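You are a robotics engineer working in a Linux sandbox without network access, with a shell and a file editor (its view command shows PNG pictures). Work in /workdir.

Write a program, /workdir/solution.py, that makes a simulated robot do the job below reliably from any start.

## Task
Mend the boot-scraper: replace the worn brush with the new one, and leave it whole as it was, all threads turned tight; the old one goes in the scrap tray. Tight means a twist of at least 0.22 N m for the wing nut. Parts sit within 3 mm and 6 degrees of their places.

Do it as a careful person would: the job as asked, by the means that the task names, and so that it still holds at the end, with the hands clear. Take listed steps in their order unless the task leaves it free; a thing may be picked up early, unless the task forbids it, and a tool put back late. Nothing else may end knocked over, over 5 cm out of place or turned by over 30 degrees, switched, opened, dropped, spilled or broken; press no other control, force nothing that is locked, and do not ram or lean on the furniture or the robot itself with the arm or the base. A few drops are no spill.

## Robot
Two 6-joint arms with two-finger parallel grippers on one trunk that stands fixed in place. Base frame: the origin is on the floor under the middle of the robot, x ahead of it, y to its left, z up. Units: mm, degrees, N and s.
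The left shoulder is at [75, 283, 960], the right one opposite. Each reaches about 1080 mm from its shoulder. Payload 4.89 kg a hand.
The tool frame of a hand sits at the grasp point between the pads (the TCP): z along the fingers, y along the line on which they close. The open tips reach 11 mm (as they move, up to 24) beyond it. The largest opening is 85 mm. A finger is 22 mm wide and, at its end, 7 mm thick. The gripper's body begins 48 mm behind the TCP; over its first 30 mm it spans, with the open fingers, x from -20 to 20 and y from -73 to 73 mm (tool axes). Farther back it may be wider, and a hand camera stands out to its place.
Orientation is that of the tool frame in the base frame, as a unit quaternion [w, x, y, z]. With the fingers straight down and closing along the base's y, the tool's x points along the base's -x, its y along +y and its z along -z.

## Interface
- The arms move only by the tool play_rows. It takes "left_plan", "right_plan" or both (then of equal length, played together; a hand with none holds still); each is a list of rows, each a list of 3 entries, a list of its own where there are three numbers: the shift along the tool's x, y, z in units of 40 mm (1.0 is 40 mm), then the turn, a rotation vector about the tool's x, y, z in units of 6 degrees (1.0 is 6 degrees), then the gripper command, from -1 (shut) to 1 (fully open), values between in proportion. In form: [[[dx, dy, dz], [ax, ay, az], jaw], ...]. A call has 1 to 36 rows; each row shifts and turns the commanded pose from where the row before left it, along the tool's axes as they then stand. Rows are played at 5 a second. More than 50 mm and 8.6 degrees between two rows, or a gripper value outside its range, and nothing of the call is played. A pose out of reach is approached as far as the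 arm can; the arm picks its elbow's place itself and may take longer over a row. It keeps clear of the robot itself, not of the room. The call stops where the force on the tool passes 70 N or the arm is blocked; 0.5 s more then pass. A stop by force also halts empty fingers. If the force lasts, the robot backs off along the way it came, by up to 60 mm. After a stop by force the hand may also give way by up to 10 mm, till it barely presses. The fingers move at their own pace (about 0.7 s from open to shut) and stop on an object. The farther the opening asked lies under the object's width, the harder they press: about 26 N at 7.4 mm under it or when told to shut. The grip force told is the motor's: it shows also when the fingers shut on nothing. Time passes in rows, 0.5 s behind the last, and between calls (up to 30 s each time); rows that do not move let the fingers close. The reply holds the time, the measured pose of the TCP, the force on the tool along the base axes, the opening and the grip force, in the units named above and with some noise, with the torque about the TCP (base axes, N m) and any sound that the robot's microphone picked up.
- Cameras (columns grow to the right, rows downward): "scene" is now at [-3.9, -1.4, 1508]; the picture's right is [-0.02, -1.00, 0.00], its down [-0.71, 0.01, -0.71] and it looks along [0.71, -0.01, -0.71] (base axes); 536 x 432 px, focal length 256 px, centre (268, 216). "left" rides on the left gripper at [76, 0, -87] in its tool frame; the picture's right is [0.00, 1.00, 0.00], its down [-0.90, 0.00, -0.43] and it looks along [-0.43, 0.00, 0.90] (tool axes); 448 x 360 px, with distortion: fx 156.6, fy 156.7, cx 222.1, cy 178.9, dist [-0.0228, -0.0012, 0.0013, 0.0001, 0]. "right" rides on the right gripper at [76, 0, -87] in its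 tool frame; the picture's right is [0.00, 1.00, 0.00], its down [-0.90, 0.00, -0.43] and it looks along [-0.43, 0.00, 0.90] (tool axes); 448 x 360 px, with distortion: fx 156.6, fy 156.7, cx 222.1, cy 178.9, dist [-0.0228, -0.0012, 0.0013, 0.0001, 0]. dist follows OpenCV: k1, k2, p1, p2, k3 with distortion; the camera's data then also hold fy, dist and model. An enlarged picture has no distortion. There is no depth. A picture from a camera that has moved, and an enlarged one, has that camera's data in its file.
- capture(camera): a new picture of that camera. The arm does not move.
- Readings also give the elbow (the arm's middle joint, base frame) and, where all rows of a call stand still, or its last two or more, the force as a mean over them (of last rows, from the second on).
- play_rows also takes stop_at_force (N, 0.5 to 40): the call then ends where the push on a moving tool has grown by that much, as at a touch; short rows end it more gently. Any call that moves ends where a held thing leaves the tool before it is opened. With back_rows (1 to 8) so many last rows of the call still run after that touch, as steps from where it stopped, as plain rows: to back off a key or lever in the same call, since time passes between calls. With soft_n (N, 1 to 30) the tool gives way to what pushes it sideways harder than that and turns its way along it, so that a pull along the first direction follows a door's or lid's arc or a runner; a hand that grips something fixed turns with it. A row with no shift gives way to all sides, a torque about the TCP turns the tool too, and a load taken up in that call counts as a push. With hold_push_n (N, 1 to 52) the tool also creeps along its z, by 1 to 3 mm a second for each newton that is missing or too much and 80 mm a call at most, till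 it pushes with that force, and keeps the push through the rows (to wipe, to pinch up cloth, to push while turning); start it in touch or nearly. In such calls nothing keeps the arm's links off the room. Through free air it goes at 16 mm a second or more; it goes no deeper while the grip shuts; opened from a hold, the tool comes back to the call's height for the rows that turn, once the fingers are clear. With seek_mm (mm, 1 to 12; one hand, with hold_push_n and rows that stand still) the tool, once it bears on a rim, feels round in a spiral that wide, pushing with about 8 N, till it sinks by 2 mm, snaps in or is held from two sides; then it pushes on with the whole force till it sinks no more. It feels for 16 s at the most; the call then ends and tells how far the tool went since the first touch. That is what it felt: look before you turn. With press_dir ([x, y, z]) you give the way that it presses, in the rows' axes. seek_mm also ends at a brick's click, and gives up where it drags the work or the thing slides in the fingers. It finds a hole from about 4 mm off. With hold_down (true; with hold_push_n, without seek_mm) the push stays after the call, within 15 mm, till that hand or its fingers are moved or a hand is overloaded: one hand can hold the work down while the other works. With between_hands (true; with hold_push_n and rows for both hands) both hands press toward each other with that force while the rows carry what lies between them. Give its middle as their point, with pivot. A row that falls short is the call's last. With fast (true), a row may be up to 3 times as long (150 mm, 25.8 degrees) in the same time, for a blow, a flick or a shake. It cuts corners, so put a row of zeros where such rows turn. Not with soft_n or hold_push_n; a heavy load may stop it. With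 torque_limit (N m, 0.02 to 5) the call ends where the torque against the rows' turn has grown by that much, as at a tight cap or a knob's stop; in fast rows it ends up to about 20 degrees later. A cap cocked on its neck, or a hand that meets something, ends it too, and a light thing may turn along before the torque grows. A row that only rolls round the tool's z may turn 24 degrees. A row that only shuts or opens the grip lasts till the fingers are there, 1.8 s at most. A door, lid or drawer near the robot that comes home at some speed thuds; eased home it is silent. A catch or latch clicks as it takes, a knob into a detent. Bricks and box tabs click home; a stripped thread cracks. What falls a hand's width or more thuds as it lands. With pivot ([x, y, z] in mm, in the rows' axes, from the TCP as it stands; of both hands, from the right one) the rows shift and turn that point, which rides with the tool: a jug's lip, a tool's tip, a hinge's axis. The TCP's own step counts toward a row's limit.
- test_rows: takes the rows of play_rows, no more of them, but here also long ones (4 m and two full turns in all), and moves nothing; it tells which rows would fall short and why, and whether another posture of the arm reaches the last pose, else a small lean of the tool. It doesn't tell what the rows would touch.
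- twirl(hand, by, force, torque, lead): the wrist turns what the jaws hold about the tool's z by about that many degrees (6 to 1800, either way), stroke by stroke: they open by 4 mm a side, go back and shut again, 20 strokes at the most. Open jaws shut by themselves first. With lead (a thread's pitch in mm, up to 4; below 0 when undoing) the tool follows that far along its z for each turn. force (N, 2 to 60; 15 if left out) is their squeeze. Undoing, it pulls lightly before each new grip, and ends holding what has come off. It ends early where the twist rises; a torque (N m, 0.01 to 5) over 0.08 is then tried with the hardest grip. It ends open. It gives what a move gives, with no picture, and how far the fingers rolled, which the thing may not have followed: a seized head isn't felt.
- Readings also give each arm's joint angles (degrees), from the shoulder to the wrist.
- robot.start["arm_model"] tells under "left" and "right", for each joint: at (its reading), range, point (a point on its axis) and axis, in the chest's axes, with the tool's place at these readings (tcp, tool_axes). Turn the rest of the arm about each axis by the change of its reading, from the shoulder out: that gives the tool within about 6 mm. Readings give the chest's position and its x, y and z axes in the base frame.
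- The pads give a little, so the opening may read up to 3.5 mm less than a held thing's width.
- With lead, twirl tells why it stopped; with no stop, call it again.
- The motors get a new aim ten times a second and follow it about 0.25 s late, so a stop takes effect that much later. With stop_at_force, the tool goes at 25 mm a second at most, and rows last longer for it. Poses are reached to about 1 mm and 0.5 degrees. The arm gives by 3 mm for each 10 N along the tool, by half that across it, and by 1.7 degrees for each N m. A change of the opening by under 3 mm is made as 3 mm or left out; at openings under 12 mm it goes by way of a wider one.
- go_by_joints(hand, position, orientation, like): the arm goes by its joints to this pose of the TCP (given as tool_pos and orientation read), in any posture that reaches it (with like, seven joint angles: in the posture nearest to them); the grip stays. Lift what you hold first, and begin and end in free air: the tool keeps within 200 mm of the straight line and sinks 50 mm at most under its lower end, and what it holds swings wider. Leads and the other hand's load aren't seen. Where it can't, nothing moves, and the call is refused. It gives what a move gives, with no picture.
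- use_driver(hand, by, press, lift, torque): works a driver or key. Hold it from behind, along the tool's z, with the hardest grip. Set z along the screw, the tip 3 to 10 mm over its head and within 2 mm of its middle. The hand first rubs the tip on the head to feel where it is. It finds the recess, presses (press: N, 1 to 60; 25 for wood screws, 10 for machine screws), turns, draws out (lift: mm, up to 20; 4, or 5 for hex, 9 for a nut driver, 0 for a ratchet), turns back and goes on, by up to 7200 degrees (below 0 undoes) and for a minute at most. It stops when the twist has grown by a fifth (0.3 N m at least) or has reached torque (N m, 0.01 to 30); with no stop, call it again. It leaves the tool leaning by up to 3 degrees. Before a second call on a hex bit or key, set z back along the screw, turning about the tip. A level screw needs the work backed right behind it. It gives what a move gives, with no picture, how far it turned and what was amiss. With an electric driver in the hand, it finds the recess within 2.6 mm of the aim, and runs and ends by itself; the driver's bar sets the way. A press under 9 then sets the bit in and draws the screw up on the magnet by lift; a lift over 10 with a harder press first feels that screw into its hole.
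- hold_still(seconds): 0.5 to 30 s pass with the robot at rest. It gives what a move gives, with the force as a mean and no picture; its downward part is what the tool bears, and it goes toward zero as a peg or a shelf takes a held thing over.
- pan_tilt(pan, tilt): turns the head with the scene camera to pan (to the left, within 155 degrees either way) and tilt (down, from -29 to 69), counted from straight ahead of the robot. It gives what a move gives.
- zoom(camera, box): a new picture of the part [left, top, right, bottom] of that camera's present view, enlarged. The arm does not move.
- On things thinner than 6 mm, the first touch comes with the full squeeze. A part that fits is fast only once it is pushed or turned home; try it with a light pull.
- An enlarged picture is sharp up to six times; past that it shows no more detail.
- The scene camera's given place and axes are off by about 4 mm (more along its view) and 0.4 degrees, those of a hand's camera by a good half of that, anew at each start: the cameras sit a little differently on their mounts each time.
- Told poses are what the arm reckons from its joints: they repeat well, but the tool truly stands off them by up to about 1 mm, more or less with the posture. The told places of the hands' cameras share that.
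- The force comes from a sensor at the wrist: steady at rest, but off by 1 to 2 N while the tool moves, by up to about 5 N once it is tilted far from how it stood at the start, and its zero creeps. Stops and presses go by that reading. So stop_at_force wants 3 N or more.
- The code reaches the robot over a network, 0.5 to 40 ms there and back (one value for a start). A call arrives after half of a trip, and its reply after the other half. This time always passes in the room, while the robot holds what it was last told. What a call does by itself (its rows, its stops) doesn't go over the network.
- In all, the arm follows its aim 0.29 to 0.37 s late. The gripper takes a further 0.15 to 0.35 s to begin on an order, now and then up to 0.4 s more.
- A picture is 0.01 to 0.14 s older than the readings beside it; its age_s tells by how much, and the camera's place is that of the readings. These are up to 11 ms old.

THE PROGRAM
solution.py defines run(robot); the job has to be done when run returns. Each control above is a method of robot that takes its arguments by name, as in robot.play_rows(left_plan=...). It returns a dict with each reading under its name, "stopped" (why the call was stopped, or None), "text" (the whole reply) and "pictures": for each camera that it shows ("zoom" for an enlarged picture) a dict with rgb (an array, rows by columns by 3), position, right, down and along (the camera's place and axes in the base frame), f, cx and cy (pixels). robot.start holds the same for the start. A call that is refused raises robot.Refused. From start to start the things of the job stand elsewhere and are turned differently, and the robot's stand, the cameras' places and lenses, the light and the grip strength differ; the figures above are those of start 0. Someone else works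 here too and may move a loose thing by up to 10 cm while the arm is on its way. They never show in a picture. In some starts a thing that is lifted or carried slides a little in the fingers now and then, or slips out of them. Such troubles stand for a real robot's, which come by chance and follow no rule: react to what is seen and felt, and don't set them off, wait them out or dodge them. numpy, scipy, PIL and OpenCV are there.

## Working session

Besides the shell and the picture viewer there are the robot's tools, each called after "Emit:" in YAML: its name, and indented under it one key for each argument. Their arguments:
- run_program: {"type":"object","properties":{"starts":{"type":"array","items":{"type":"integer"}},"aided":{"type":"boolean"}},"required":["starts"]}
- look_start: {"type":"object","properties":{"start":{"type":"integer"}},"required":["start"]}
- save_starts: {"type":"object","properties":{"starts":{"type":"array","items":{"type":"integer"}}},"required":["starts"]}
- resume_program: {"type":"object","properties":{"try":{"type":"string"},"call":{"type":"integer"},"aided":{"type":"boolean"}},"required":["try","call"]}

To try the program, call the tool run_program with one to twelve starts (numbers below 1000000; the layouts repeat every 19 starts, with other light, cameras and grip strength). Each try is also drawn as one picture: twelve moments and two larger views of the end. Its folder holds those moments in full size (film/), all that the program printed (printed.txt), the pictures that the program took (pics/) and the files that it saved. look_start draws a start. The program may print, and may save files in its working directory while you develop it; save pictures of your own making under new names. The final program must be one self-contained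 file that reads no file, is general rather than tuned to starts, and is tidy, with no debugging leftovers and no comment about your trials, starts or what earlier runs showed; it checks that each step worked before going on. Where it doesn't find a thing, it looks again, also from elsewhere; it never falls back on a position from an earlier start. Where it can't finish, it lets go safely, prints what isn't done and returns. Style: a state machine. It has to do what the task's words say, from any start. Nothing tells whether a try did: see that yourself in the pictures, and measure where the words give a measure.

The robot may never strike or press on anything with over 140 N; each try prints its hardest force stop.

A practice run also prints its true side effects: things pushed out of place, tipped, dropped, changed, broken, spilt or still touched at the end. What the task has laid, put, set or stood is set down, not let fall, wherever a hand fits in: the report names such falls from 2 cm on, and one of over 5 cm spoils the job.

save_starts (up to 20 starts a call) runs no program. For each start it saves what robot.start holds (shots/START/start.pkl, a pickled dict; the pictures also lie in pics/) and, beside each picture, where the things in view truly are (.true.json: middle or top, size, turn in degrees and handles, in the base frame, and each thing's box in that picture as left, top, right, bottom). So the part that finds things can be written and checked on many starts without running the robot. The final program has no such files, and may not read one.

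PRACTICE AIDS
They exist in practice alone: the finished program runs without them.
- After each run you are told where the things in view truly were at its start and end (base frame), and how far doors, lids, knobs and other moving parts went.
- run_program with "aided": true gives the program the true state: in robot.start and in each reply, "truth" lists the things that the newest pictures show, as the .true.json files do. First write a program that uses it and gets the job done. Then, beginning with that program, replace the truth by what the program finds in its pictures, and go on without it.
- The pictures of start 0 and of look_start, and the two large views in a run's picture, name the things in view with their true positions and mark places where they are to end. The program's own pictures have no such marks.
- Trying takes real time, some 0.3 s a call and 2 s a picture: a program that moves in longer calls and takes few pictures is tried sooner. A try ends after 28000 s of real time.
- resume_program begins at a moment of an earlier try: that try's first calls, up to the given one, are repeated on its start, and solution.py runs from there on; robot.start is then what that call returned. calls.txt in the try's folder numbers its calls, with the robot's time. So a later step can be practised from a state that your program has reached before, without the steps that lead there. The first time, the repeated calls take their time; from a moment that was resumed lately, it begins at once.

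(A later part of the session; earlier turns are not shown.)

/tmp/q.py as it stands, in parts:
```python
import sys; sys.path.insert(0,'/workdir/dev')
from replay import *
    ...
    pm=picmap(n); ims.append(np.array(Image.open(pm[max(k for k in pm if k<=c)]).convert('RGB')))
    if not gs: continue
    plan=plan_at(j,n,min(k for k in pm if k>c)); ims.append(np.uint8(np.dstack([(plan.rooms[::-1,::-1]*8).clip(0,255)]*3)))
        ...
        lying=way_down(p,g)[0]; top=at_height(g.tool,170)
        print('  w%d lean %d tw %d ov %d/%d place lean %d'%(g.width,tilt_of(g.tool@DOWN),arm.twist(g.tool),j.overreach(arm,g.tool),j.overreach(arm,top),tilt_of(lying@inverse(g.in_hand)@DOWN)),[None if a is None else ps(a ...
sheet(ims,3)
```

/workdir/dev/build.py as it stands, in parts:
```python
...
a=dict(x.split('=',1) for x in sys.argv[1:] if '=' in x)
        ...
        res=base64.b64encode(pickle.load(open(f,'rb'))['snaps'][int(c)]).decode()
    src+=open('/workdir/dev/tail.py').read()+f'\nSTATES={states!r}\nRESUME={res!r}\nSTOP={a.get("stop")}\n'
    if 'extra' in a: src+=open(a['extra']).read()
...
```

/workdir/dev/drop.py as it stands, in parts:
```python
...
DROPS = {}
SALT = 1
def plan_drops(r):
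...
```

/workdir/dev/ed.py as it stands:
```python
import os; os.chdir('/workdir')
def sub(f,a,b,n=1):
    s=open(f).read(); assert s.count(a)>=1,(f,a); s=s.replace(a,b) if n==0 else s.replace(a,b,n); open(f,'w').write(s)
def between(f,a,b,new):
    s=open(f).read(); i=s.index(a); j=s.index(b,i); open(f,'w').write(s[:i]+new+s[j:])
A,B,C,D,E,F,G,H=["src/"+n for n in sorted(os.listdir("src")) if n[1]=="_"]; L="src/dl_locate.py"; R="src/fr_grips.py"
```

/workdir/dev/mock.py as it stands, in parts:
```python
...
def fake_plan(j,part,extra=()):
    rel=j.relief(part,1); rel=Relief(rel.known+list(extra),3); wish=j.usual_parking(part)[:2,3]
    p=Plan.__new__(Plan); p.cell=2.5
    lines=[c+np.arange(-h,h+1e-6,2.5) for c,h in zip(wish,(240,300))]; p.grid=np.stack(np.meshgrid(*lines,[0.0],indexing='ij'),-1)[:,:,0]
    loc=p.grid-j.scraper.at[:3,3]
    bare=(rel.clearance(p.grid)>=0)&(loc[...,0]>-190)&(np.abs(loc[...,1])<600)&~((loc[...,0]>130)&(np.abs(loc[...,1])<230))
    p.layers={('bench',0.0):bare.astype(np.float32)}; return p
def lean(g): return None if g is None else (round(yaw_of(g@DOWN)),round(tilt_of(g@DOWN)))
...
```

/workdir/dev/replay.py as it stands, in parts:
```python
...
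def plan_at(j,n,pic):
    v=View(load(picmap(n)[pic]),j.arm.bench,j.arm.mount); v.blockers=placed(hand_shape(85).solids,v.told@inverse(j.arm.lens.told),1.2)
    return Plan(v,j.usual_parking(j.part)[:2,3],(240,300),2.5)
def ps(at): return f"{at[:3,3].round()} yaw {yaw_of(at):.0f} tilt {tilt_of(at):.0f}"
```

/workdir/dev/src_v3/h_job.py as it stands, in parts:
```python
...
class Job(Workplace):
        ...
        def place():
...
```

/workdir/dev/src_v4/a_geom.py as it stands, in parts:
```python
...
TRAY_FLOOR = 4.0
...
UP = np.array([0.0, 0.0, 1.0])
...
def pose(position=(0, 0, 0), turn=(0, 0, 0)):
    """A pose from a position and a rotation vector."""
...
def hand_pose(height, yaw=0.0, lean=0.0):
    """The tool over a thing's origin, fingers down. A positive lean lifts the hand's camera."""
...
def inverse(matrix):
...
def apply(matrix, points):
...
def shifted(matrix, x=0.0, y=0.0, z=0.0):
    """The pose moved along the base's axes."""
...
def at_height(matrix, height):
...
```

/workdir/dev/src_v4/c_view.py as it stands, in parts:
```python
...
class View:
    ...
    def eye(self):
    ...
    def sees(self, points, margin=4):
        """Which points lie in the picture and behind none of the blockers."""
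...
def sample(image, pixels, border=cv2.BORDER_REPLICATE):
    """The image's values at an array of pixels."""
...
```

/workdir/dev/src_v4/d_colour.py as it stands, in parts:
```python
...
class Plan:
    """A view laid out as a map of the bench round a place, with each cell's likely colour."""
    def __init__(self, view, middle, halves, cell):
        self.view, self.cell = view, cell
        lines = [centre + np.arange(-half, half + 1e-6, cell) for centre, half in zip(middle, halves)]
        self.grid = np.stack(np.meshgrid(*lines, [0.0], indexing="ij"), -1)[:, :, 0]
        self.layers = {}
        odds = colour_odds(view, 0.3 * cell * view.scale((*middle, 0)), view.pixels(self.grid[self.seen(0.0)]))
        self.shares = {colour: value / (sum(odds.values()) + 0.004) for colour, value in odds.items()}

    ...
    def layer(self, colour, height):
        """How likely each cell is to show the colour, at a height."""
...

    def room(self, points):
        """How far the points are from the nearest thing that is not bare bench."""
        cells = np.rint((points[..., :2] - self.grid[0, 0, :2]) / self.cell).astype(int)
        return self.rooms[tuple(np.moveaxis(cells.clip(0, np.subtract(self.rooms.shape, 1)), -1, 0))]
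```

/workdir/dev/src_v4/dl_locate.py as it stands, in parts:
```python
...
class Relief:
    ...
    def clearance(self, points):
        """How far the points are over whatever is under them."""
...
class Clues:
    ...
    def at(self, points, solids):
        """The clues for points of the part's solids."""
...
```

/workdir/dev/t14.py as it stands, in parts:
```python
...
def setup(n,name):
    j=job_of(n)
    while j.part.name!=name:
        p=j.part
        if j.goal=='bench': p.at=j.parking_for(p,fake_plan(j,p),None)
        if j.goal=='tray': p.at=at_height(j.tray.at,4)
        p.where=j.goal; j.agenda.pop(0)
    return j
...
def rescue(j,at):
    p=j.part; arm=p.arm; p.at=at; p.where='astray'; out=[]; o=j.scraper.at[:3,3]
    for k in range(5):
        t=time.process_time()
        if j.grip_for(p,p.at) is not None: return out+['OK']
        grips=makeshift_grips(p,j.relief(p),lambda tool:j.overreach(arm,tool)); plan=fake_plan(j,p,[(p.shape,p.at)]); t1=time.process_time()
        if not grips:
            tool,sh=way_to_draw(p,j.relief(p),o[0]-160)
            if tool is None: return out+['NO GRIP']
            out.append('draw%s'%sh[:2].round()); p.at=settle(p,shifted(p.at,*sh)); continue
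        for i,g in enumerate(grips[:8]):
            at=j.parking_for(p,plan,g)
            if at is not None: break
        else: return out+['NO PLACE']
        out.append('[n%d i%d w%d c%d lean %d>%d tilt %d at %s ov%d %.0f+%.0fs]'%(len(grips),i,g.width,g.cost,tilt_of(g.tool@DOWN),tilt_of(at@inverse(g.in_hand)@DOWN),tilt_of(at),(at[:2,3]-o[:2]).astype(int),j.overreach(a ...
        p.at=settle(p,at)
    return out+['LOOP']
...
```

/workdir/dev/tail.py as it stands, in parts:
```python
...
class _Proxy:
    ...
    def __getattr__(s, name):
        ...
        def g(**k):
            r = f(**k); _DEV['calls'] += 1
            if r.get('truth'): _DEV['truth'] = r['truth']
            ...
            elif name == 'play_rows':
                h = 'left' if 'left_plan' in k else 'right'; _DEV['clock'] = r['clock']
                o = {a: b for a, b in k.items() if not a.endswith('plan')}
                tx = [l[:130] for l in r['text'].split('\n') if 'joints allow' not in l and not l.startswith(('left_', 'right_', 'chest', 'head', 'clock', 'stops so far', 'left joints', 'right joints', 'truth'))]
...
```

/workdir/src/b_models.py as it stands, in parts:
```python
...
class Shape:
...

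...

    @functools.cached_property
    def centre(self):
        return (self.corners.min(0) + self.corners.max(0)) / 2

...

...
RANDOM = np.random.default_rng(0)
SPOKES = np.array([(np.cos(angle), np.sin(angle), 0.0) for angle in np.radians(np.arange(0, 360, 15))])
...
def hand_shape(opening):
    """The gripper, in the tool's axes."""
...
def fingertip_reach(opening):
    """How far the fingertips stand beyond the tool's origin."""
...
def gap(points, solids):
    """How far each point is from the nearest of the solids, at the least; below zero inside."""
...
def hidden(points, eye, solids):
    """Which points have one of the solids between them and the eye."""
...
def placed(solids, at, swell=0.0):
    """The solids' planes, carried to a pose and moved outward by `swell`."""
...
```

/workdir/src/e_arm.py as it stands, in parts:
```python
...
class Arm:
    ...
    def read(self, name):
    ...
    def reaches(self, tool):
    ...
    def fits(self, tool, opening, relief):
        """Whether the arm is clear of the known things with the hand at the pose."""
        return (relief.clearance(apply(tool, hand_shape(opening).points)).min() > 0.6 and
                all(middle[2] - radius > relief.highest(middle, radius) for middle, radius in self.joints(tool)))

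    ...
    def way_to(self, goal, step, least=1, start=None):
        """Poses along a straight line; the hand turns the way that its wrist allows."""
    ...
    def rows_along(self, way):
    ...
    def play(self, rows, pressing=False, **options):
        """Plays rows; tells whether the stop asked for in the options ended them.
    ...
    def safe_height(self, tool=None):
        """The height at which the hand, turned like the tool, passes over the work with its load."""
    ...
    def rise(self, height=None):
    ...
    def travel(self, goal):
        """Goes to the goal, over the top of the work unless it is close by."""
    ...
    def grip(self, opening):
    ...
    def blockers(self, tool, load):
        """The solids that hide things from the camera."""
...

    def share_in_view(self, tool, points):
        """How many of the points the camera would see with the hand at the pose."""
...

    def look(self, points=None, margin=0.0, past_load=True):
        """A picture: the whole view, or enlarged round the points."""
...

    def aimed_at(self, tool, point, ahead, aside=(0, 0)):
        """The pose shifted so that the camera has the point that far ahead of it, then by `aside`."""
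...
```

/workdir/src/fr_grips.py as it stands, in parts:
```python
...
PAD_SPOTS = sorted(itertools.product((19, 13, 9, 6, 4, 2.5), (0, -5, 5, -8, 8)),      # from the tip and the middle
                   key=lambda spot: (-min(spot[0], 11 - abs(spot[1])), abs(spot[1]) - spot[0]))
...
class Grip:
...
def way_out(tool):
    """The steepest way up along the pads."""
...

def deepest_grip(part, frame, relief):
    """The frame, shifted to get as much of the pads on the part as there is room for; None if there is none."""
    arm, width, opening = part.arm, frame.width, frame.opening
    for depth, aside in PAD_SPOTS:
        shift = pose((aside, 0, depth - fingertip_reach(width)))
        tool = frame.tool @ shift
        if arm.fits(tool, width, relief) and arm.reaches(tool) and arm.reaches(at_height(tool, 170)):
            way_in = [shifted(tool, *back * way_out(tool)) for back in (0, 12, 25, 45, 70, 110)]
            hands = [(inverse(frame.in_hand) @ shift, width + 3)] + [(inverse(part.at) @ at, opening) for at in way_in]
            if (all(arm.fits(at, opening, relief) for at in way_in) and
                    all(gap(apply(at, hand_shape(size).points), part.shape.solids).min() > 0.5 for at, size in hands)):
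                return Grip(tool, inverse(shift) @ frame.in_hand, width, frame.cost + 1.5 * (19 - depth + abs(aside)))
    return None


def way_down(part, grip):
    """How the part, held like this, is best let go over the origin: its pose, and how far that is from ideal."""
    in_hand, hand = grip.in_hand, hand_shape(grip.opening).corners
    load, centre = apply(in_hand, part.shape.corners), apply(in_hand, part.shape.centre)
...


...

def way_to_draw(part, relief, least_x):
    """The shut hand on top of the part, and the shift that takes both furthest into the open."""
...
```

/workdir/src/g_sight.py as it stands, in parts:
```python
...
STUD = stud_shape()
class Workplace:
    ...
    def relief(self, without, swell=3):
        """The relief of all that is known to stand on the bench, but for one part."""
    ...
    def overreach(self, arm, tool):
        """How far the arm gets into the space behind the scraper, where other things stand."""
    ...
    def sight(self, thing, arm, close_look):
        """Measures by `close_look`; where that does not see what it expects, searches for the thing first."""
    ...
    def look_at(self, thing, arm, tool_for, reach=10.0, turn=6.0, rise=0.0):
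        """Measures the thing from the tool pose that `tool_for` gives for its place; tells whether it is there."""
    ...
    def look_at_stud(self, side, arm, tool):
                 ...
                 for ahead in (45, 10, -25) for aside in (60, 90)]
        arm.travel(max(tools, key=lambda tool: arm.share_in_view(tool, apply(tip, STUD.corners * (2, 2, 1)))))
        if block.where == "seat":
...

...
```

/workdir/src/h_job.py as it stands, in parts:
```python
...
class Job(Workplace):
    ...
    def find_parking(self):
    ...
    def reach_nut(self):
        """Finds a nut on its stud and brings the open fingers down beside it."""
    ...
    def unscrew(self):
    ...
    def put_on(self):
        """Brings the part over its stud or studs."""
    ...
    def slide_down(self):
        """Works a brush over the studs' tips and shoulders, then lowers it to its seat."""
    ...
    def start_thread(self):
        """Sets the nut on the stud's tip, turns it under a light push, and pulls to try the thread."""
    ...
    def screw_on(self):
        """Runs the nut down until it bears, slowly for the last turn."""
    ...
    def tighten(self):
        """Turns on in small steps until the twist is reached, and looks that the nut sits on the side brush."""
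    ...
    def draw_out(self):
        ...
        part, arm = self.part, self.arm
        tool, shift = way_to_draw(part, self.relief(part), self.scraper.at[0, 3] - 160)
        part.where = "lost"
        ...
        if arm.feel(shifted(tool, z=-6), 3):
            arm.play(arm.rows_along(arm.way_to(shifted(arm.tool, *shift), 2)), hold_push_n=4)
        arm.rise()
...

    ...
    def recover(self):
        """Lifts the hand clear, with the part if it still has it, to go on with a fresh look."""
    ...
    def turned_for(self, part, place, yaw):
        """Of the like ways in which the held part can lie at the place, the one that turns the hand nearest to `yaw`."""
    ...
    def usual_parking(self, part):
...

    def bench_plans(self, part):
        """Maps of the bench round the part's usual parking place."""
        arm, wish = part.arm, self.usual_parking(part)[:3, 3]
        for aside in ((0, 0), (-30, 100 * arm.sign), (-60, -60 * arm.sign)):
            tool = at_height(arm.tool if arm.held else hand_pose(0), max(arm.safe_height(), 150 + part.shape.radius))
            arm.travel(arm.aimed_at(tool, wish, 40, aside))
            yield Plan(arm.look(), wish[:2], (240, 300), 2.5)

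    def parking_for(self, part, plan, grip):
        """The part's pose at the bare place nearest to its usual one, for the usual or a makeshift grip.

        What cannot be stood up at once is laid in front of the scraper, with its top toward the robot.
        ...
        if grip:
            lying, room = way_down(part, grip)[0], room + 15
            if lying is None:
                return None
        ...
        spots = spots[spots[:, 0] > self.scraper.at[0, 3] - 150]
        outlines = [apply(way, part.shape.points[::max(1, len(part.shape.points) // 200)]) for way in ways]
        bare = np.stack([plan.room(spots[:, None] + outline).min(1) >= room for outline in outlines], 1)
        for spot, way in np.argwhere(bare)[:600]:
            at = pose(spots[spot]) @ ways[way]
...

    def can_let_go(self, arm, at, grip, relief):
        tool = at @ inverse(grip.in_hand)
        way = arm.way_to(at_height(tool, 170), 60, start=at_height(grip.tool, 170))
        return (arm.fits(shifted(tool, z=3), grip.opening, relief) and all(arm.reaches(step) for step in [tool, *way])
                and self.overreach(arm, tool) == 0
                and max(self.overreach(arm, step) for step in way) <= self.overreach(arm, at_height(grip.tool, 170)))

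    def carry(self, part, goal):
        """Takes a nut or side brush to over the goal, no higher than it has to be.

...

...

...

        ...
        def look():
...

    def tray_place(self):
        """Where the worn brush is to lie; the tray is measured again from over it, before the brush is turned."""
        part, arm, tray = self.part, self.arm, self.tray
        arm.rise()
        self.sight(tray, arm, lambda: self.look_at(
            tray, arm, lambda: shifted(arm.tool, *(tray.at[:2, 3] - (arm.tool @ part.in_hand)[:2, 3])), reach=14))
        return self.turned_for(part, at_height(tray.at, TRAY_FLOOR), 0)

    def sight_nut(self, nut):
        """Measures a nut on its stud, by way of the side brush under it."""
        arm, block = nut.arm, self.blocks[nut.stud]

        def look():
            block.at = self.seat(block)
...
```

View /workdir/pics/m.png

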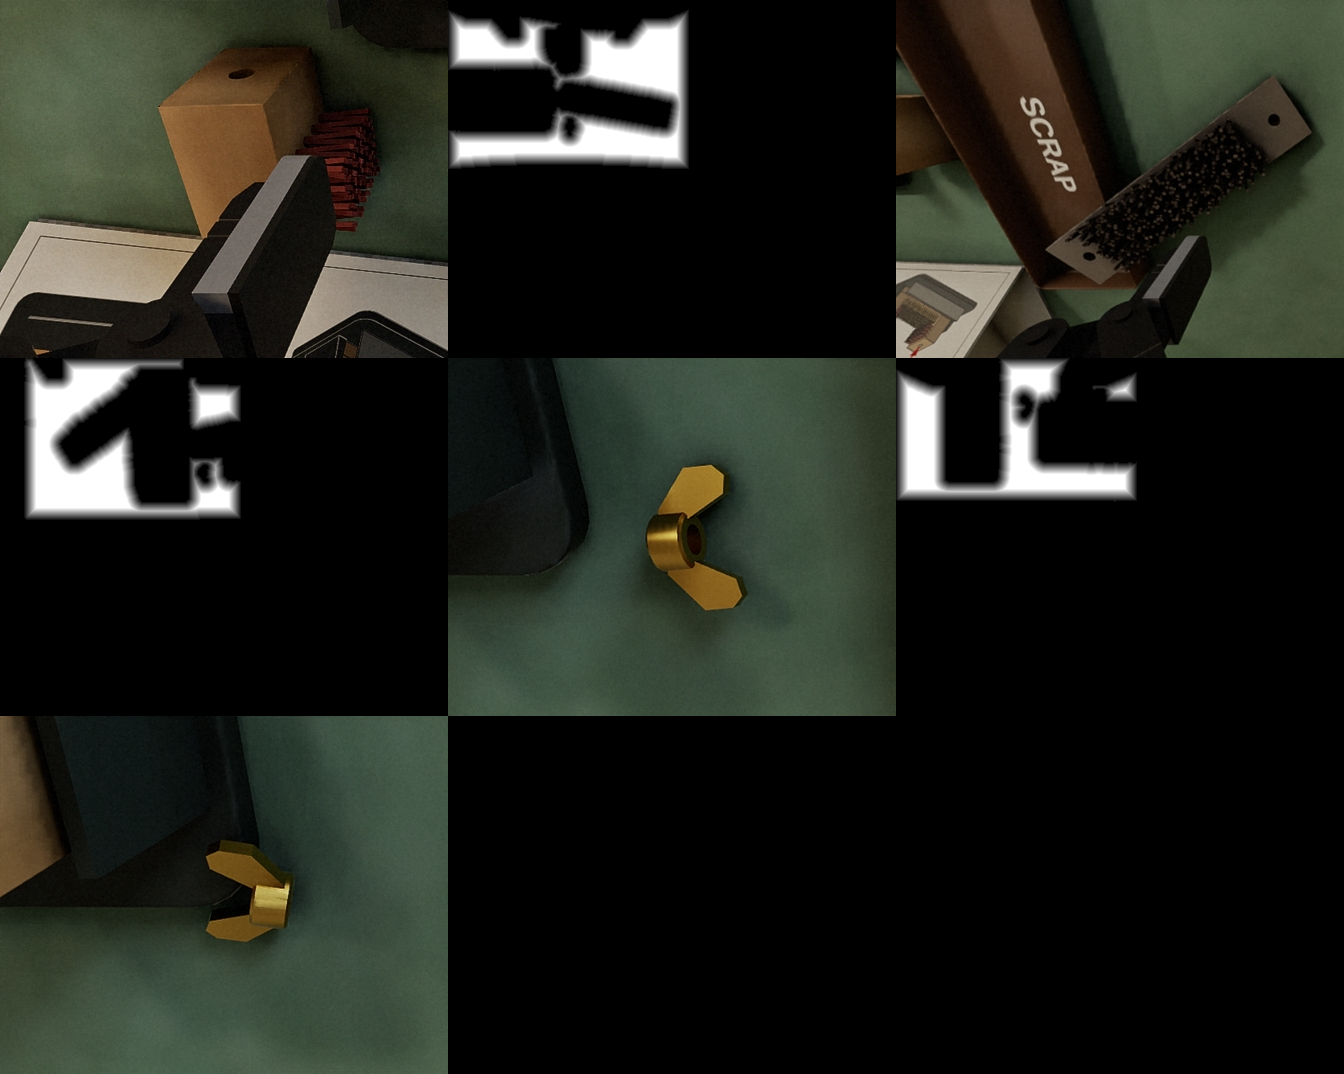

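```bash
cd /workdir && cat > /tmp/e.py <<'EOF'
import sys; sys.path.insert(0,'/workdir/dev')
from ed import *
between(D,'    @functools.cached_property\n    def rooms','# ---- end' if False else '    def room(','''    def mark_bare(self, vacated):
        """Works out the room on the bench; what lies behind the `vacated` solids counts as bare."""
        bare = ndimage.median_filter(self.layer("bench", 0.0), 3) > 0.4
        bare |= hidden(self.grid.reshape(-1, 3), self.view.eye(), vacated).reshape(bare.shape)
        self.rooms = ndimage.distance_transform_edt(np.pad(bare, 1))[1:-1, 1:-1] * self.cell

''')
sub(D,"        self.layers = {}\n","        self.layers, self.rooms = {}, None\n")
between(H,'    def bench_plans(','    def parking_for(','''    def bench_plans(self, part):
        """Maps of the bench round the part's usual parking place."""
        arm, wish = part.arm, self.usual_parking(part)[:3, 3]
        for aside in ((0, 0), (-30, 150 * arm.sign), (-60, -60 * arm.sign)):
            tool = at_height(arm.tool if arm.held else hand_pose(0), max(arm.safe_height(), 150 + part.shape.radius))
            arm.travel(arm.aimed_at(tool, wish, 40, aside))
            plan = Plan(arm.look(), wish[:2], (240, 420), 2.5)
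            plan.mark_bare(placed(part.shape.solids, part.at, 8) if part.where in ("astray", "bench") else [])
            yield plan

''')
sub(H,'''            lying, room = way_down(part, grip)[0], room + 15
''','''            lying, room = way_down(part, grip)[0], room + 8
''')
sub(H,'''        bare = np.stack([plan.room(spots[:, None] + outline).min(1) >= room for outline in outlines], 1)
''','''        bare = np.stack([(plan.room(spots[:, None] + outline).min(1) >= room) &
                         (wide.clearance(spots[:, None] + outline + UP).min(1) >= 0) for outline in outlines], 1)
''')
sub(H,'''        outlines = [apply(way,''','''        wide = self.relief(part, int(room) | 1)
        outlines = [apply(way,''')
between(H,'    def can_let_go(','    def carry(','''    def can_let_go(self, arm, at, grip, relief):
        tool, start = at @ inverse(grip.in_hand), at_height(grip.tool, 170)
        if not (arm.fits(shifted(tool, z=3), grip.opening, relief) and self.overreach(arm, tool) == 0
                and arm.reaches(tool) and arm.reaches(shifted(tool, z=70))):
            return False
        way = map(arm.within_reach, arm.way_to(at_height(tool, 170), 60, start=start))
        return max(self.overreach(arm, step) for step in way) <= self.overreach(arm, start) + 5

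''')
between(H,'    def tray_place(','    def sight_nut(','''    def tray_place(self):
        """Where the worn brush is to lie; the tray is measured again past it, before the brush is turned."""
        part, arm, tray = self.part, self.arm, self.tray

        def over_tray():
            tool = shifted(arm.tool, *(tray.at[:2, 3] - (arm.tool @ part.in_hand)[:2, 3]))
            return arm.best_view([shifted(tool, y=aside) for aside in (0, -90, 90)], apply(tray.at, tray.shape.edges[:, :3]))

        arm.rise()
        self.sight(tray, arm, lambda: self.look_at(tray, arm, over_tray, reach=14))
        return self.turned_for(part, at_height(tray.at, TRAY_FLOOR), 0)

''')
between(E,'    def share_in_view(','    def look(self','''    def best_view(self, tools, points):
        """The first of the poses from which the camera sees nearly as many of the points as from any."""
        self.lens.blockers = self.blockers(np.eye(4), self.held)
        shares = np.array([self.lens.sees(apply(inverse(tool), points)).mean() for tool in tools])
        return tools[np.argmax(shares >= 0.85 * shares.max())]

''')
sub(G,"arm.travel(max(tools, key=lambda tool: arm.share_in_view(tool, apply(tip, STUD.corners * (2, 2, 1)))))","arm.travel(arm.best_view(tools, apply(tip, STUD.corners * (2, 2, 1))))")
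sub(E,"hand_shape(opening).points)).min() > 0.6 and","hand_shape(opening).points)).min() > 0 and")
between(R,'def deepest_grip(','def way_down(','''def deepest_grip(part, frame, relief):
    """The frame, shifted to get as much of the pads on the part as there is room for; None if there is none."""
    arm, width, opening = part.arm, frame.width, frame.opening
    for depth, aside in PAD_SPOTS:
        tool = frame.tool @ pose((aside, 0, depth - fingertip_reach(width)))
        spare = relief.clearance(apply(tool, hand_shape(width).points)).min() - 0.3
        tool = shifted(tool, *-np.clip(spare, 0, 4) * way_out(tool))
        if arm.fits(tool, width, relief) and arm.reaches(tool) and arm.reaches(shifted(tool, z=70)):
            in_hand = inverse(tool) @ frame.tool @ frame.in_hand
            way_in = [shifted(tool, *back * way_out(tool)) for back in (0, 12, 25, 45, 70, 110)]
            hands = [(inverse(in_hand), width + 3)] + [(inverse(part.at) @ at, opening) for at in way_in]
            if (all(arm.fits(at, opening, relief) for at in way_in) and
                    all(gap(apply(at, hand_shape(size).points), part.shape.solids).min() > 0.5 for at, size in hands)):
                return Grip(tool, in_hand, width, frame.cost + 1.5 * (19 - depth + abs(aside)))
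    return None


''')
s=open(R).read(); s=s[:s.index('def way_to_draw(')]+'''def way_to_draw(part, relief, middle_x):
    """The shut hand on top of the part, and a shift that takes both into the open and toward `middle_x`."""
    arm, points = part.arm, apply(part.at, part.shape.points)
    middle, tips, sunk = points.mean(0), hand_shape(0).solids[::2], min(relief.clearance(points).min(), 0)
    around = middle + np.concatenate([(part.shape.radius + more) * SPOKES for more in (5, 15, 25, 35)])
    shifts = sorted((shift for shift in 35 * SPOKES
                     if all(relief.clearance(points + share * shift).min() > sunk - 2 for share in (0.3, 0.6, 1))),
                    key=lambda shift: (relief.clearance(around + shift) < -0.5 * middle[2]).sum()
                    + 0.4 * max(abs(middle[0] + shift[0] - middle_x), 60) + RANDOM.uniform(0, 4))
    for shift, lean, aside, yaw in itertools.product(shifts[:6], (0, -10, -20), (0, 5, 10, 15), range(-90, 91, 30)):
        tool = pose(middle + aside * shift / 35, (0, lean, 0)) @ hand_pose(0, yaw)
        local = apply(inverse(tool), points)
        under = gap(local * (1, 1, 0), tips) < 0
        if under.any():
            tool = tool @ pose((0, 0, local[under, 2].min() - fingertip_reach(0)))
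            if all(arm.reaches(at) and arm.fits(at, 0, relief) for at in (tool, shifted(tool, *shift))):
                return tool, shift
    return None, None


'''; open(R,'w').write(s)
sub(H,"self.scraper.at[0, 3] - 160)","self.scraper.at[0, 3] - 60)")
sub(H,"arm.play(arm.rows_along(arm.way_to(shifted(arm.tool, *shift), 2)), hold_push_n=4)","arm.play(arm.rows_along(arm.way_to(shifted(arm.tool, *shift), 2)), hold_push_n=4,\n                     press_dir=list(-arm.tool[2, :3]))")
sub('dev/t14.py',"o[0]-160","o[0]-60")
sub('dev/mock.py',"p.layers={('bench',0.0):bare.astype(np.float32)}; return p","p.rooms=ndimage.distance_transform_edt(np.pad(bare,1))[1:-1,1:-1]*2.5; return p")
sub('dev/mock.py',"(240,300)","(240,420)")
sub('dev/t14.py',"fake_plan(j,p,[(p.shape,p.at)])","fake_plan(j,p)")
sub('dev/replay.py',"    return Plan(v,j.usual_parking(j.part)[:2,3],(240,300),2.5)","    p=Plan(v,j.usual_parking(j.part)[:2,3],(240,420),2.5); p.mark_bare(placed(j.part.shape.solids,j.part.at,8)); return p")
EOF
python3 /tmp/e.py && python3 dev/build.py && sed -i 's/gs\[:8\]/gs[:3]/; s/    if not gs: continue/    t,s=way_to_draw(p,j.relief(p),j.scraper.at[0,3]-60); print(" draw",t is not None and ps(t@DOWN),s)\n    if not gs: continue/' /tmp/q.py && OMP_NUM_THREADS=1 python3 /tmp/q.py; cd dev;  OMP_NUM_THREADS=1 python3 t14.py | sed 's/ ov0//g; s/wing //; s/side //' | awk '{print $1,$2,$3,gsub(/\[n/,""),gsub(/draw/,""),$NF}' | tr '\n' ';'
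```

```text
2136 lines
020_start18 267 right side brush [ 900. -186.   27.] yaw 91 tilt 90 [835.86   0.63]
 grips 34
 draw [ 936. -177.   79.] yaw -90 tilt 0 [-35.   0.   0.]
  w40 lean 6 tw -5 ov 0/0 place lean 5 ['[ 728. -376.   27.] yaw -170 tilt 90', '[ 713. -151.   27.] yaw -170 tilt 90']
  w40 lean 18 tw -5 ov 0/0 place lean 17 ['[ 728. -376.   27.] yaw -170 tilt 90', '[ 713. -151.   27.] yaw -170 tilt 90']
  w40 lean 12 tw -5 ov 0/0 place lean 11 ['[ 728. -376.   27.] yaw -170 tilt 90', '[ 713. -151.   27.] yaw -170 tilt 90']
020_start16 309 worn brush [836. 322.  19.] yaw -57 tilt 10 [ 785.84 -100.6 ]
 grips 78
 draw [838. 323.  87.] yaw -90 tilt 0 [-35.   0.   0.]
  w54 lean 0 tw -59 ov 0/0 place lean 8 ['[767. 319.   0.] yaw -0 tilt 0', None]
  w54 lean 8 tw -62 ov 0/0 place lean 2 ['[767. 319.   0.] yaw 0 tilt 0', None]
  w54 lean 8 tw -59 ov 0/0 place lean 14 ['[767. 319.   0.] yaw 0 tilt 0', None]
020_start3 666 left wing nut [936. 215.   9.] yaw 168 tilt 90 [885.67  49.55]
 grips 11
 draw [935. 225.  41.] yaw -90 tilt 0 [-33.81   9.06   0.  ]
  w40 lean 11 tw -83 ov 14/0 place lean 63 ['[813. 248.   2.] yaw 130 tilt 15', '[813. 248.   2.] yaw 130 tilt 15']
  w40 lean 36 tw 89 ov 14/0 place lean 44 ['[819. 249.   1.] yaw 110 tilt 10', '[819. 249.   1.] yaw 110 tilt 10']
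  w40 lean 42 tw 87 ov 15/0 place lean 43 ['[820. 249.   1.] yaw 110 tilt 5', '[820. 249.   1.] yaw 110 tilt 5']
020_start3 689 left wing nut [944. 203.   8.] yaw -41 tilt 74 [885.67  49.55]
 grips 0
 draw [940. 199.  44.] yaw 0 tilt 0 [-9.06 33.81  0.  ]
10 left nut 2 0 OK;10 right nut 2 1 OK;10 right brush 1 0 OK;10 new brush 0 0 OK;13 left nut 1 0 OK;13 right nut 2 0 OK;13 right brush 1 0 OK;14 left nut 0 0 OK;14 right nut 0 0 OK;14 right brush 0 0 OK;14 left brush 1 0 OK;14 new brush 0 0 OK;7 left nut 2 0 OK;7 right nut 1 0 OK;8 left nut 2 0 OK;8 right nut 0 1 OK;8 right brush 1 0 OK;8 new brush 1 0 OK;9 left nut 1 0 OK;9 right nut 0 0 OK;9 right brush 1 0 OK;9 worn brush 1 0 OK;9 new brush 0 0 OK;['[n9 i0 w54 1 0 'OK'];
```

```bash
cd /workdir && python3 - <<'EOF'
f='dev/drop.py'; s=open(f).read()
s=s[:s.index('SALT = 1')]+'''SALT = 2
def plan_drops(r):
    nuts = [(f'{s} wing nut', g) for s in ('left', 'right') for g in ('bench', 'seat')]
    rest = [(f'{s} side brush', g) for s in ('left', 'right') for g in ('bench', 'seat')] + [('worn brush', 'tray'), ('new brush', 'seat')]
    for k in nuts + r.sample(rest, 2):
        DROPS[k] = r.uniform(*{'nut': {'bench': (60, 270), 'seat': (20, 240)}, 'ush': {'bench': (60, 290), 'seat': (30, 230), 'tray': (70, 480)}}[k[0][-3:]][k[1]]) if k[0] != 'new brush' else r.uniform(40, 420)
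'''
open(f,'w').write(s)
f='dev/tail.py'; s=open(f).read()
s=s.replace("o = {a: b for a, b in k.items() if not a.endswith('plan')}","o = {a: (round(float(b), 2) if np.isscalar(b) else np.round(b, 2).tolist()) for a, b in k.items() if not a.endswith('plan')}")
open(f,'w').write(s)
EOF
cat > dev/st.sh <<'EOF'
#!/bin/bash
# st.sh run: compact state trace
grep "STATE [^c]\|^[a-z_]*:\|^DROP (" /workdir/runs/$1/log.txt | sed 's/ call \([0-9]*\) t.*/@\1/; s/^STATE //; s/^DROP/DROP/' | cut -c1-130 | grep -v "left the fingers" | awk '/@/{printf "%s ",$0; next}{print "\n  " $0}' | sed 's/recover@[0-9]* //g; s/find_parking@[0-9]* //g; s/put_on@[0-9]* slide_down@[0-9]*/put/g; s/start_thread@[0-9]* screw_on@[0-9]* tighten@[0-9]*/screw/g; s/reach_nut@[0-9]* unscrew@[0-9]*/unscrew/g; s/take_anyhow/TA/g; s/set_right/SR/g; s/search/S/g' | grep -v '^$'; echo
EOF
chmod +x dev/st.sh; python3 dev/build.py extra=dev/drop.py
```

```text
2173 lines
```

Emit:
run_program:
  starts: [17,18,19,20,21]
  aided: true

```text
start 17: the program ran to its end; ended at 1664 s after 908 calls; force stops 0; side effects: none; picture: runs/021_start17/film.png
truly, at the start (base frame, mm): new brush middle [865.0, -232.0, 761.0], turned -159.0 degrees; side brush middle [785.0, 93.0, 805.0], turned -90.0 degrees; side brush middle [785.0, -93.0, 805.0], turned 90.0 degrees; wing nut middle [785.0, 105.0, 851.0], turned -90.0 degrees; wing nut middle [785.0, -105.0, 851.0], turned -90.0 degrees; worn brush middle [785.0, 0.0, 773.0], turned -90.0 degrees; boots scrap top [805.0, 300.0, 744.0], turned 0.0 degrees; boot-scraper base middle [772.0, 0.0, 793.0], turned -90.0 degrees
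truly, at the end (base frame, mm): new brush middle [786.0, 0.0, 773.0], turned -90.0 degrees; side brush middle [785.0, 93.0, 805.0], turned -90.0 degrees; side brush middle [785.0, -94.0, 805.0], turned 90.0 degrees; wing nut middle [785.0, 104.0, 851.0], turned -74.0 degrees; wing nut middle [784.0, -106.0, 851.0], turned -66.0 degrees; worn brush middle [805.0, 300.0, 765.0], turned -179.0 degrees; boots scrap top [805.0, 300.0, 744.0], turned 0.0 degrees
lay_down: the left wing nut left the fingers
lay_down: the right wing nut left the fingers
set_right: the right wing nut left the fingers
lay_down: the left side brush left the fingers
put_on: the new brush left the fingers
put_on: the right side brush left the fingers
put_on: the left wing nut left the fingers
The left wing nut is tight: 0.54 N m.
put_on: the right wing nut left the fingers
The right wing nut is tight: 0.54 N m.
Done: the new brush is in, both wing nuts are tight and the worn brush is in the scrap tray.

start 18: the program ran to its end; ended at 1806 s after 978 calls; force stops 0; side effects: none; picture: runs/021_start18/film.png
truly, at the start (base frame, mm): new brush middle [811.0, -298.0, 761.0], turned -100.0 degrees; side brush middle [835.0, 93.0, 805.0], turned -90.0 degrees; side brush middle [835.0, -93.0, 805.0], turned 90.0 degrees; wing nut middle [835.0, 105.0, 851.0], turned -90.0 degrees; wing nut middle [835.0, -105.0, 851.0], turned -90.0 degrees; worn brush middle [835.0, 0.0, 773.0], turned -90.0 degrees; boots scrap top [855.0, 300.0, 744.0], turned 0.0 degrees; boot-scraper base middle [822.0, 0.0, 793.0], turned -90.0 degrees
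truly, at the end (base frame, mm): new brush middle [837.0, 2.0, 773.0], turned -89.0 degrees; side brush middle [837.0, 96.0, 805.0], turned -88.0 degrees; side brush middle [839.0, -90.0, 805.0], turned 89.0 degrees; wing nut middle [836.0, 108.0, 851.0], turned 114.0 degrees; wing nut middle [838.0, -102.0, 851.0], turned 112.0 degrees; worn brush middle [856.0, 299.0, 765.0], turned -180.0 degrees; boots scrap top [855.0, 300.0, 744.0], turned 0.0 degrees
lay_down: the left wing nut left the fingers
lay_down: the right wing nut left the fingers
lay_down: the right side brush left the fingers
put_on: the left side brush left the fingers
pick_up: the left wing nut is not where it was left
put_on: the left wing nut left the fingers
The left wing nut is tight: 0.43 N m.
pick_up: the right wing nut is not where it was left
put_on: the right wing nut left the fingers
The right wing nut is tight: 0.42 N m.
Done: the new brush is in, both wing nuts are tight and the worn brush is in the scrap tray.

start 19: the program ran to its end; ended at 1148 s after 653 calls; force stops 0; side effects: none; picture: runs/021_start19/film.png
truly, at the start (base frame, mm): new brush middle [709.0, -288.0, 761.0], turned 103.0 degrees; side brush middle [785.0, 193.0, 805.0], turned -90.0 degrees; side brush middle [785.0, 7.0, 805.0], turned 90.0 degrees; wing nut middle [785.0, 205.0, 851.0], turned -90.0 degrees; wing nut middle [785.0, -5.0, 851.0], turned -90.0 degrees; worn brush middle [785.0, 100.0, 773.0], turned -90.0 degrees; boots scrap top [805.0, 400.0, 744.0], turned 0.0 degrees
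truly, at the end (base frame, mm): new brush middle [709.0, -288.0, 761.0], turned 103.0 degrees; side brush middle [786.0, 291.0, 775.0], turned -90.0 degrees; side brush middle [785.0, -85.0, 775.0], turned 90.0 degrees; wing nut middle [721.0, 296.0, 751.0], turned -90.0 degrees; wing nut middle [719.0, -100.0, 751.0], turned -70.0 degrees; worn brush middle [870.0, 116.0, 761.0], turned -91.0 degrees; boots scrap top [805.0, 400.0, 744.0], turned 0.0 degrees
lay_down: the left wing nut left the fingers
lay_down: the right wing nut left the fingers
set_right: the right wing nut left the fingers
lay_down: the worn brush left the fingers
take_anyhow: the fingers met something beside the worn brush
Not done: worn brush to the tray; new brush to the seat; right side brush to the seat; left side brush to the seat; left wing nut to the seat; right wing nut to the seat

start 20: the program ran to its end; ended at 1386 s after 807 calls; force stops 0; side effects: none; picture: runs/021_start20/film.png
truly, at the start (base frame, mm): new brush middle [894.0, -306.0, 761.0], turned 91.0 degrees; side brush middle [785.0, 43.0, 805.0], turned -90.0 degrees; side brush middle [785.0, -143.0, 805.0], turned 90.0 degrees; wing nut middle [785.0, 55.0, 851.0], turned -90.0 degrees; wing nut middle [785.0, -155.0, 851.0], turned -90.0 degrees; worn brush middle [785.0, -50.0, 773.0], turned -90.0 degrees; boots scrap top [805.0, 250.0, 744.0], turned 0.0 degrees; boot-scraper base middle [772.0, -50.0, 793.0], turned -90.0 degrees
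truly, at the end (base frame, mm): new brush middle [786.0, -47.0, 773.0], turned 90.0 degrees; side brush middle [786.0, 46.0, 805.0], turned -90.0 degrees; side brush middle [787.0, -140.0, 805.0], turned 90.0 degrees; wing nut middle [785.0, 58.0, 851.0], turned -73.0 degrees; wing nut middle [787.0, -152.0, 851.0], turned 109.0 degrees; worn brush middle [807.0, 252.0, 765.0], turned -180.0 degrees; boots scrap top [805.0, 250.0, 744.0], turned 0.0 degrees
lay_down: the left wing nut left the fingers
lay_down: the right wing nut left the fingers
lay_down: the right side brush left the fingers
pick_up: the worn brush left the fingers
put_on: the new brush left the fingers
put_on: the left wing nut left the fingers
The left wing nut is tight: 0.49 N m.
put_on: the right wing nut left the fingers
put_on: the right wing nut cannot be made out between the fingers
The right wing nut is tight: 0.47 N m.
Done: the new brush is in, both wing nuts are tight and the worn brush is in the scrap tray.

start 21: the program ran to its end; ended at 1040 s after 523 calls; force stops 0; side effects: none; picture: runs/021_start21/film.png
truly, at the start (base frame, mm): new brush middle [755.0, -522.0, 761.0], turned -99.0 degrees; side brush middle [735.0, -7.0, 805.0], turned -90.0 degrees; side brush middle [735.0, -193.0, 805.0], turned 90.0 degrees; wing nut middle [735.0, 5.0, 851.0], turned -90.0 degrees; wing nut middle [735.0, -205.0, 851.0], turned -90.0 degrees; worn brush middle [735.0, -100.0, 773.0], turned -90.0 degrees; boots scrap top [755.0, 200.0, 744.0], turned 0.0 degrees; boot-scraper base middle [722.0, -100.0, 793.0], turned -90.0 degrees; scrap tray middle [755.0, 200.0, 755.0], turned 0.0 degrees
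truly, at the end (base frame, mm): new brush middle [714.0, -502.0, 761.0], turned -90.0 degrees; side brush middle [735.0, 91.0, 775.0], turned -90.0 degrees; side brush middle [736.0, -284.0, 775.0], turned 90.0 degrees; wing nut middle [668.0, 101.0, 751.0], turned 4.0 degrees; wing nut middle [664.0, -303.0, 751.0], turned -89.0 degrees; worn brush middle [757.0, 204.0, 765.0], turned -180.0 degrees; boots scrap top [755.0, 201.0, 744.0], turned 0.0 degrees; scrap tray middle [755.0, 201.0, 755.0], turned 0.0 degrees
lay_down: the left wing nut left the fingers
lay_down: the right wing nut left the fingers
lay_down: the left side brush left the fingers
slide_down: the new brush cannot be made out between the fingers
find_parking: there is no bare place for the new brush
find_parking: there is no bare place for the new brush
find_parking: there is no bare place for the new brush
find_parking: there is no bare place for the new brush
find_parking: there is no bare place for the new brush
find_parking: there is no bare place for the new brush
find_parking: there is no bare place for the new brush
find_parking: there is no bare place for the new brush
find_parking: there is no bare place for the new brush
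Not done: new brush to the seat; right side brush to the seat; left side brush to the seat; left wing nut to the seat; right wing nut to the seat
```

```bash
cd /workdir; for r in 17 18 19 20 21; do echo == $r; dev/st.sh 021_start$r | cut -c1-260 | sed 's/ yaw.*//' | grep -v "no bare"; done
```

```text
== 17
survey@0 learn_camera@4 unscrew lay_down@86 
  DROP ('left wing nut', 'bench') at [719.73 199.73  23.33]
S@100 learn_camera@115 unscrew lay_down@195 
  DROP ('right wing nut', 'bench') at [ 731.93 -200.04   50.19]
S@205 TA@219 SR@227 S@235 TA@249 SR@257 S@260 TA@273 SR@281 S@290 pick_up@306 lay_down@317 pick_up@334 lay_down@345 
  DROP ('left side brush', 'bench') at [784.38 199.96  23.63]
S@356 pick_up@374 lay_down@392 pick_up@405 put_on@418 
  DROP ('new brush', 'seat') at [781.55 -97.71 116.09]
S@426 TA@443 draw_out@443 S@450 TA@469 SR@477 S@485 pick_up@504 put pick_up@545 put_on@556 S@559 pick_up@578 put pick_up@612 put pick_up@646 put_on@658 
  DROP ('left wing nut', 'seat') at [751.68 195.94  49.04]
S@664 TA@678 SR@686 S@694 pick_up@708 put_on@719 screw pick_up@790 put_on@802 
  DROP ('right wing nut', 'seat') at [ 785.5  -191.6    97.39]
S@809 pick_up@823 put_on@834 screw finish@907 

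== 18
survey@0 learn_camera@4 unscrew lay_down@88 
  DROP ('left wing nut', 'bench') at [798.86 196.91  49.71]
S@96 learn_camera@111 unscrew lay_down@191 
  DROP ('right wing nut', 'bench') at [ 836.18 -191.81  105.31]
S@197 pick_up@213 lay_down@221 pick_up@237 lay_down@249 
  DROP ('right side brush', 'bench') at [ 798.34 -181.22   50.46]
S@256 TA@274 SR@282 S@290 pick_up@312 lay_down@320 pick_up@336 lay_down@347 pick_up@360 lay_down@380 pick_up@393 put pick_up@429 put pick_up@464 put_on@475 
  DROP ('left side brush', 'seat') at [834.54 192.25  97.29]
S@482 TA@500 SR@508 S@516 TA@535 SR@543 S@552 pick_up@571 put pick_up@604 
  pick_up: the left wing nut is not where it was left
S@612 TA@625 draw_out@625 S@631 TA@645 SR@653 S@661 TA@675 SR@683 S@692 pick_up@707 put_on@718 
  DROP ('left wing nut', 'seat') at [835.5  193.35  73.63]
S@725 pick_up@739 put_on@750 screw pick_up@817 
  pick_up: the right wing nut is not where it was left
S@825 TA@838 SR@846 S@855 pick_up@869 put_on@880 
  DROP ('right wing nut', 'seat') at [ 835.06 -190.13   60.56]
S@887 pick_up@901 put_on@912 screw finish@977 

== 19
survey@0 learn_camera@4 unscrew lay_down@86 
  DROP ('left wing nut', 'bench') at [786.11 292.42  60.7 ]
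S@92 TA@106 SR@114 S@122 TA@136 SR@144 S@153 learn_camera@169 unscrew lay_down@249 
  DROP ('right wing nut', 'bench') at [773.09 -91.1   49.38]
S@259 TA@273 SR@281 S@285 TA@298 SR@306 S@314 pick_up@330 lay_down@341 pick_up@358 lay_down@369 pick_up@382 lay_down@402 
  DROP ('worn brush', 'tray') at [786.38 114.53 114.74]
S@406 TA@436 
  TA: the fingers met something beside the worn brush
S@444 TA@456 draw_out@462 S@468 TA@487 draw_out@493 S@499 TA@518 draw_out@524 S@530 TA@549 draw_out@555 S@561 TA@580 draw_out@586 S@591 TA@610 draw_out@616 S@621 TA@640 draw_out@646 give_up@652 

== 20
survey@0 learn_camera@4 unscrew lay_down@88 
  DROP ('left wing nut', 'bench') at [770.4  143.16  49.9 ]
S@98 pick_up@114 lay_down@122 learn_camera@137 unscrew lay_down@217 
  DROP ('right wing nut', 'bench') at [ 719.87 -248.68   27.83]
S@229 pick_up@245 lay_down@256 
  DROP ('right side brush', 'bench') at [ 783.99 -185.89  114.3 ]
S@260 TA@278 SR@286 S@294 pick_up@317 lay_down@329 pick_up@342 
  DROP ('worn brush', 'tray') at [784.19 -48.63 115.34]
S@364 pick_up@376 lay_down@392 pick_up@405 put_on@417 S@420 pick_up@439 put pick_up@474 put pick_up@509 put pick_up@543 put_on@555 
  DROP ('left wing nut', 'seat') at [784.2  143.84  79.7 ]
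S@562 pick_up@576 put_on@587 screw pick_up@658 put_on@670 
  DROP ('right wing nut', 'seat') at [ 718.36 -248.66   39.2 ]
S@674 pick_up@688 put_on@699 
  put_on: the right wing nut cannot be made out between the fingers
SR@707 S@714 pick_up@728 put_on@739 screw finish@806 

== 21
survey@0 learn_camera@4 unscrew lay_down@88 
  DROP ('left wing nut', 'bench') at [735.93  93.2   59.31]
S@94 pick_up@110 lay_down@118 learn_camera@133 unscrew lay_down@213 
  DROP ('right wing nut', 'bench') at [ 735.16 -279.08  114.42]
S@220 TA@234 SR@242 S@250 pick_up@266 lay_down@277 pick_up@294 lay_down@306 
  DROP ('left side brush', 'bench') at [734.51  56.44 114.09]
S@310 TA@328 SR@336 S@344 pick_up@365 lay_down@373 pick_up@385 lay_down@405 pick_up@418 put 
  slide_down: the new brush cannot be made out between the fingers
give_up@516 
```

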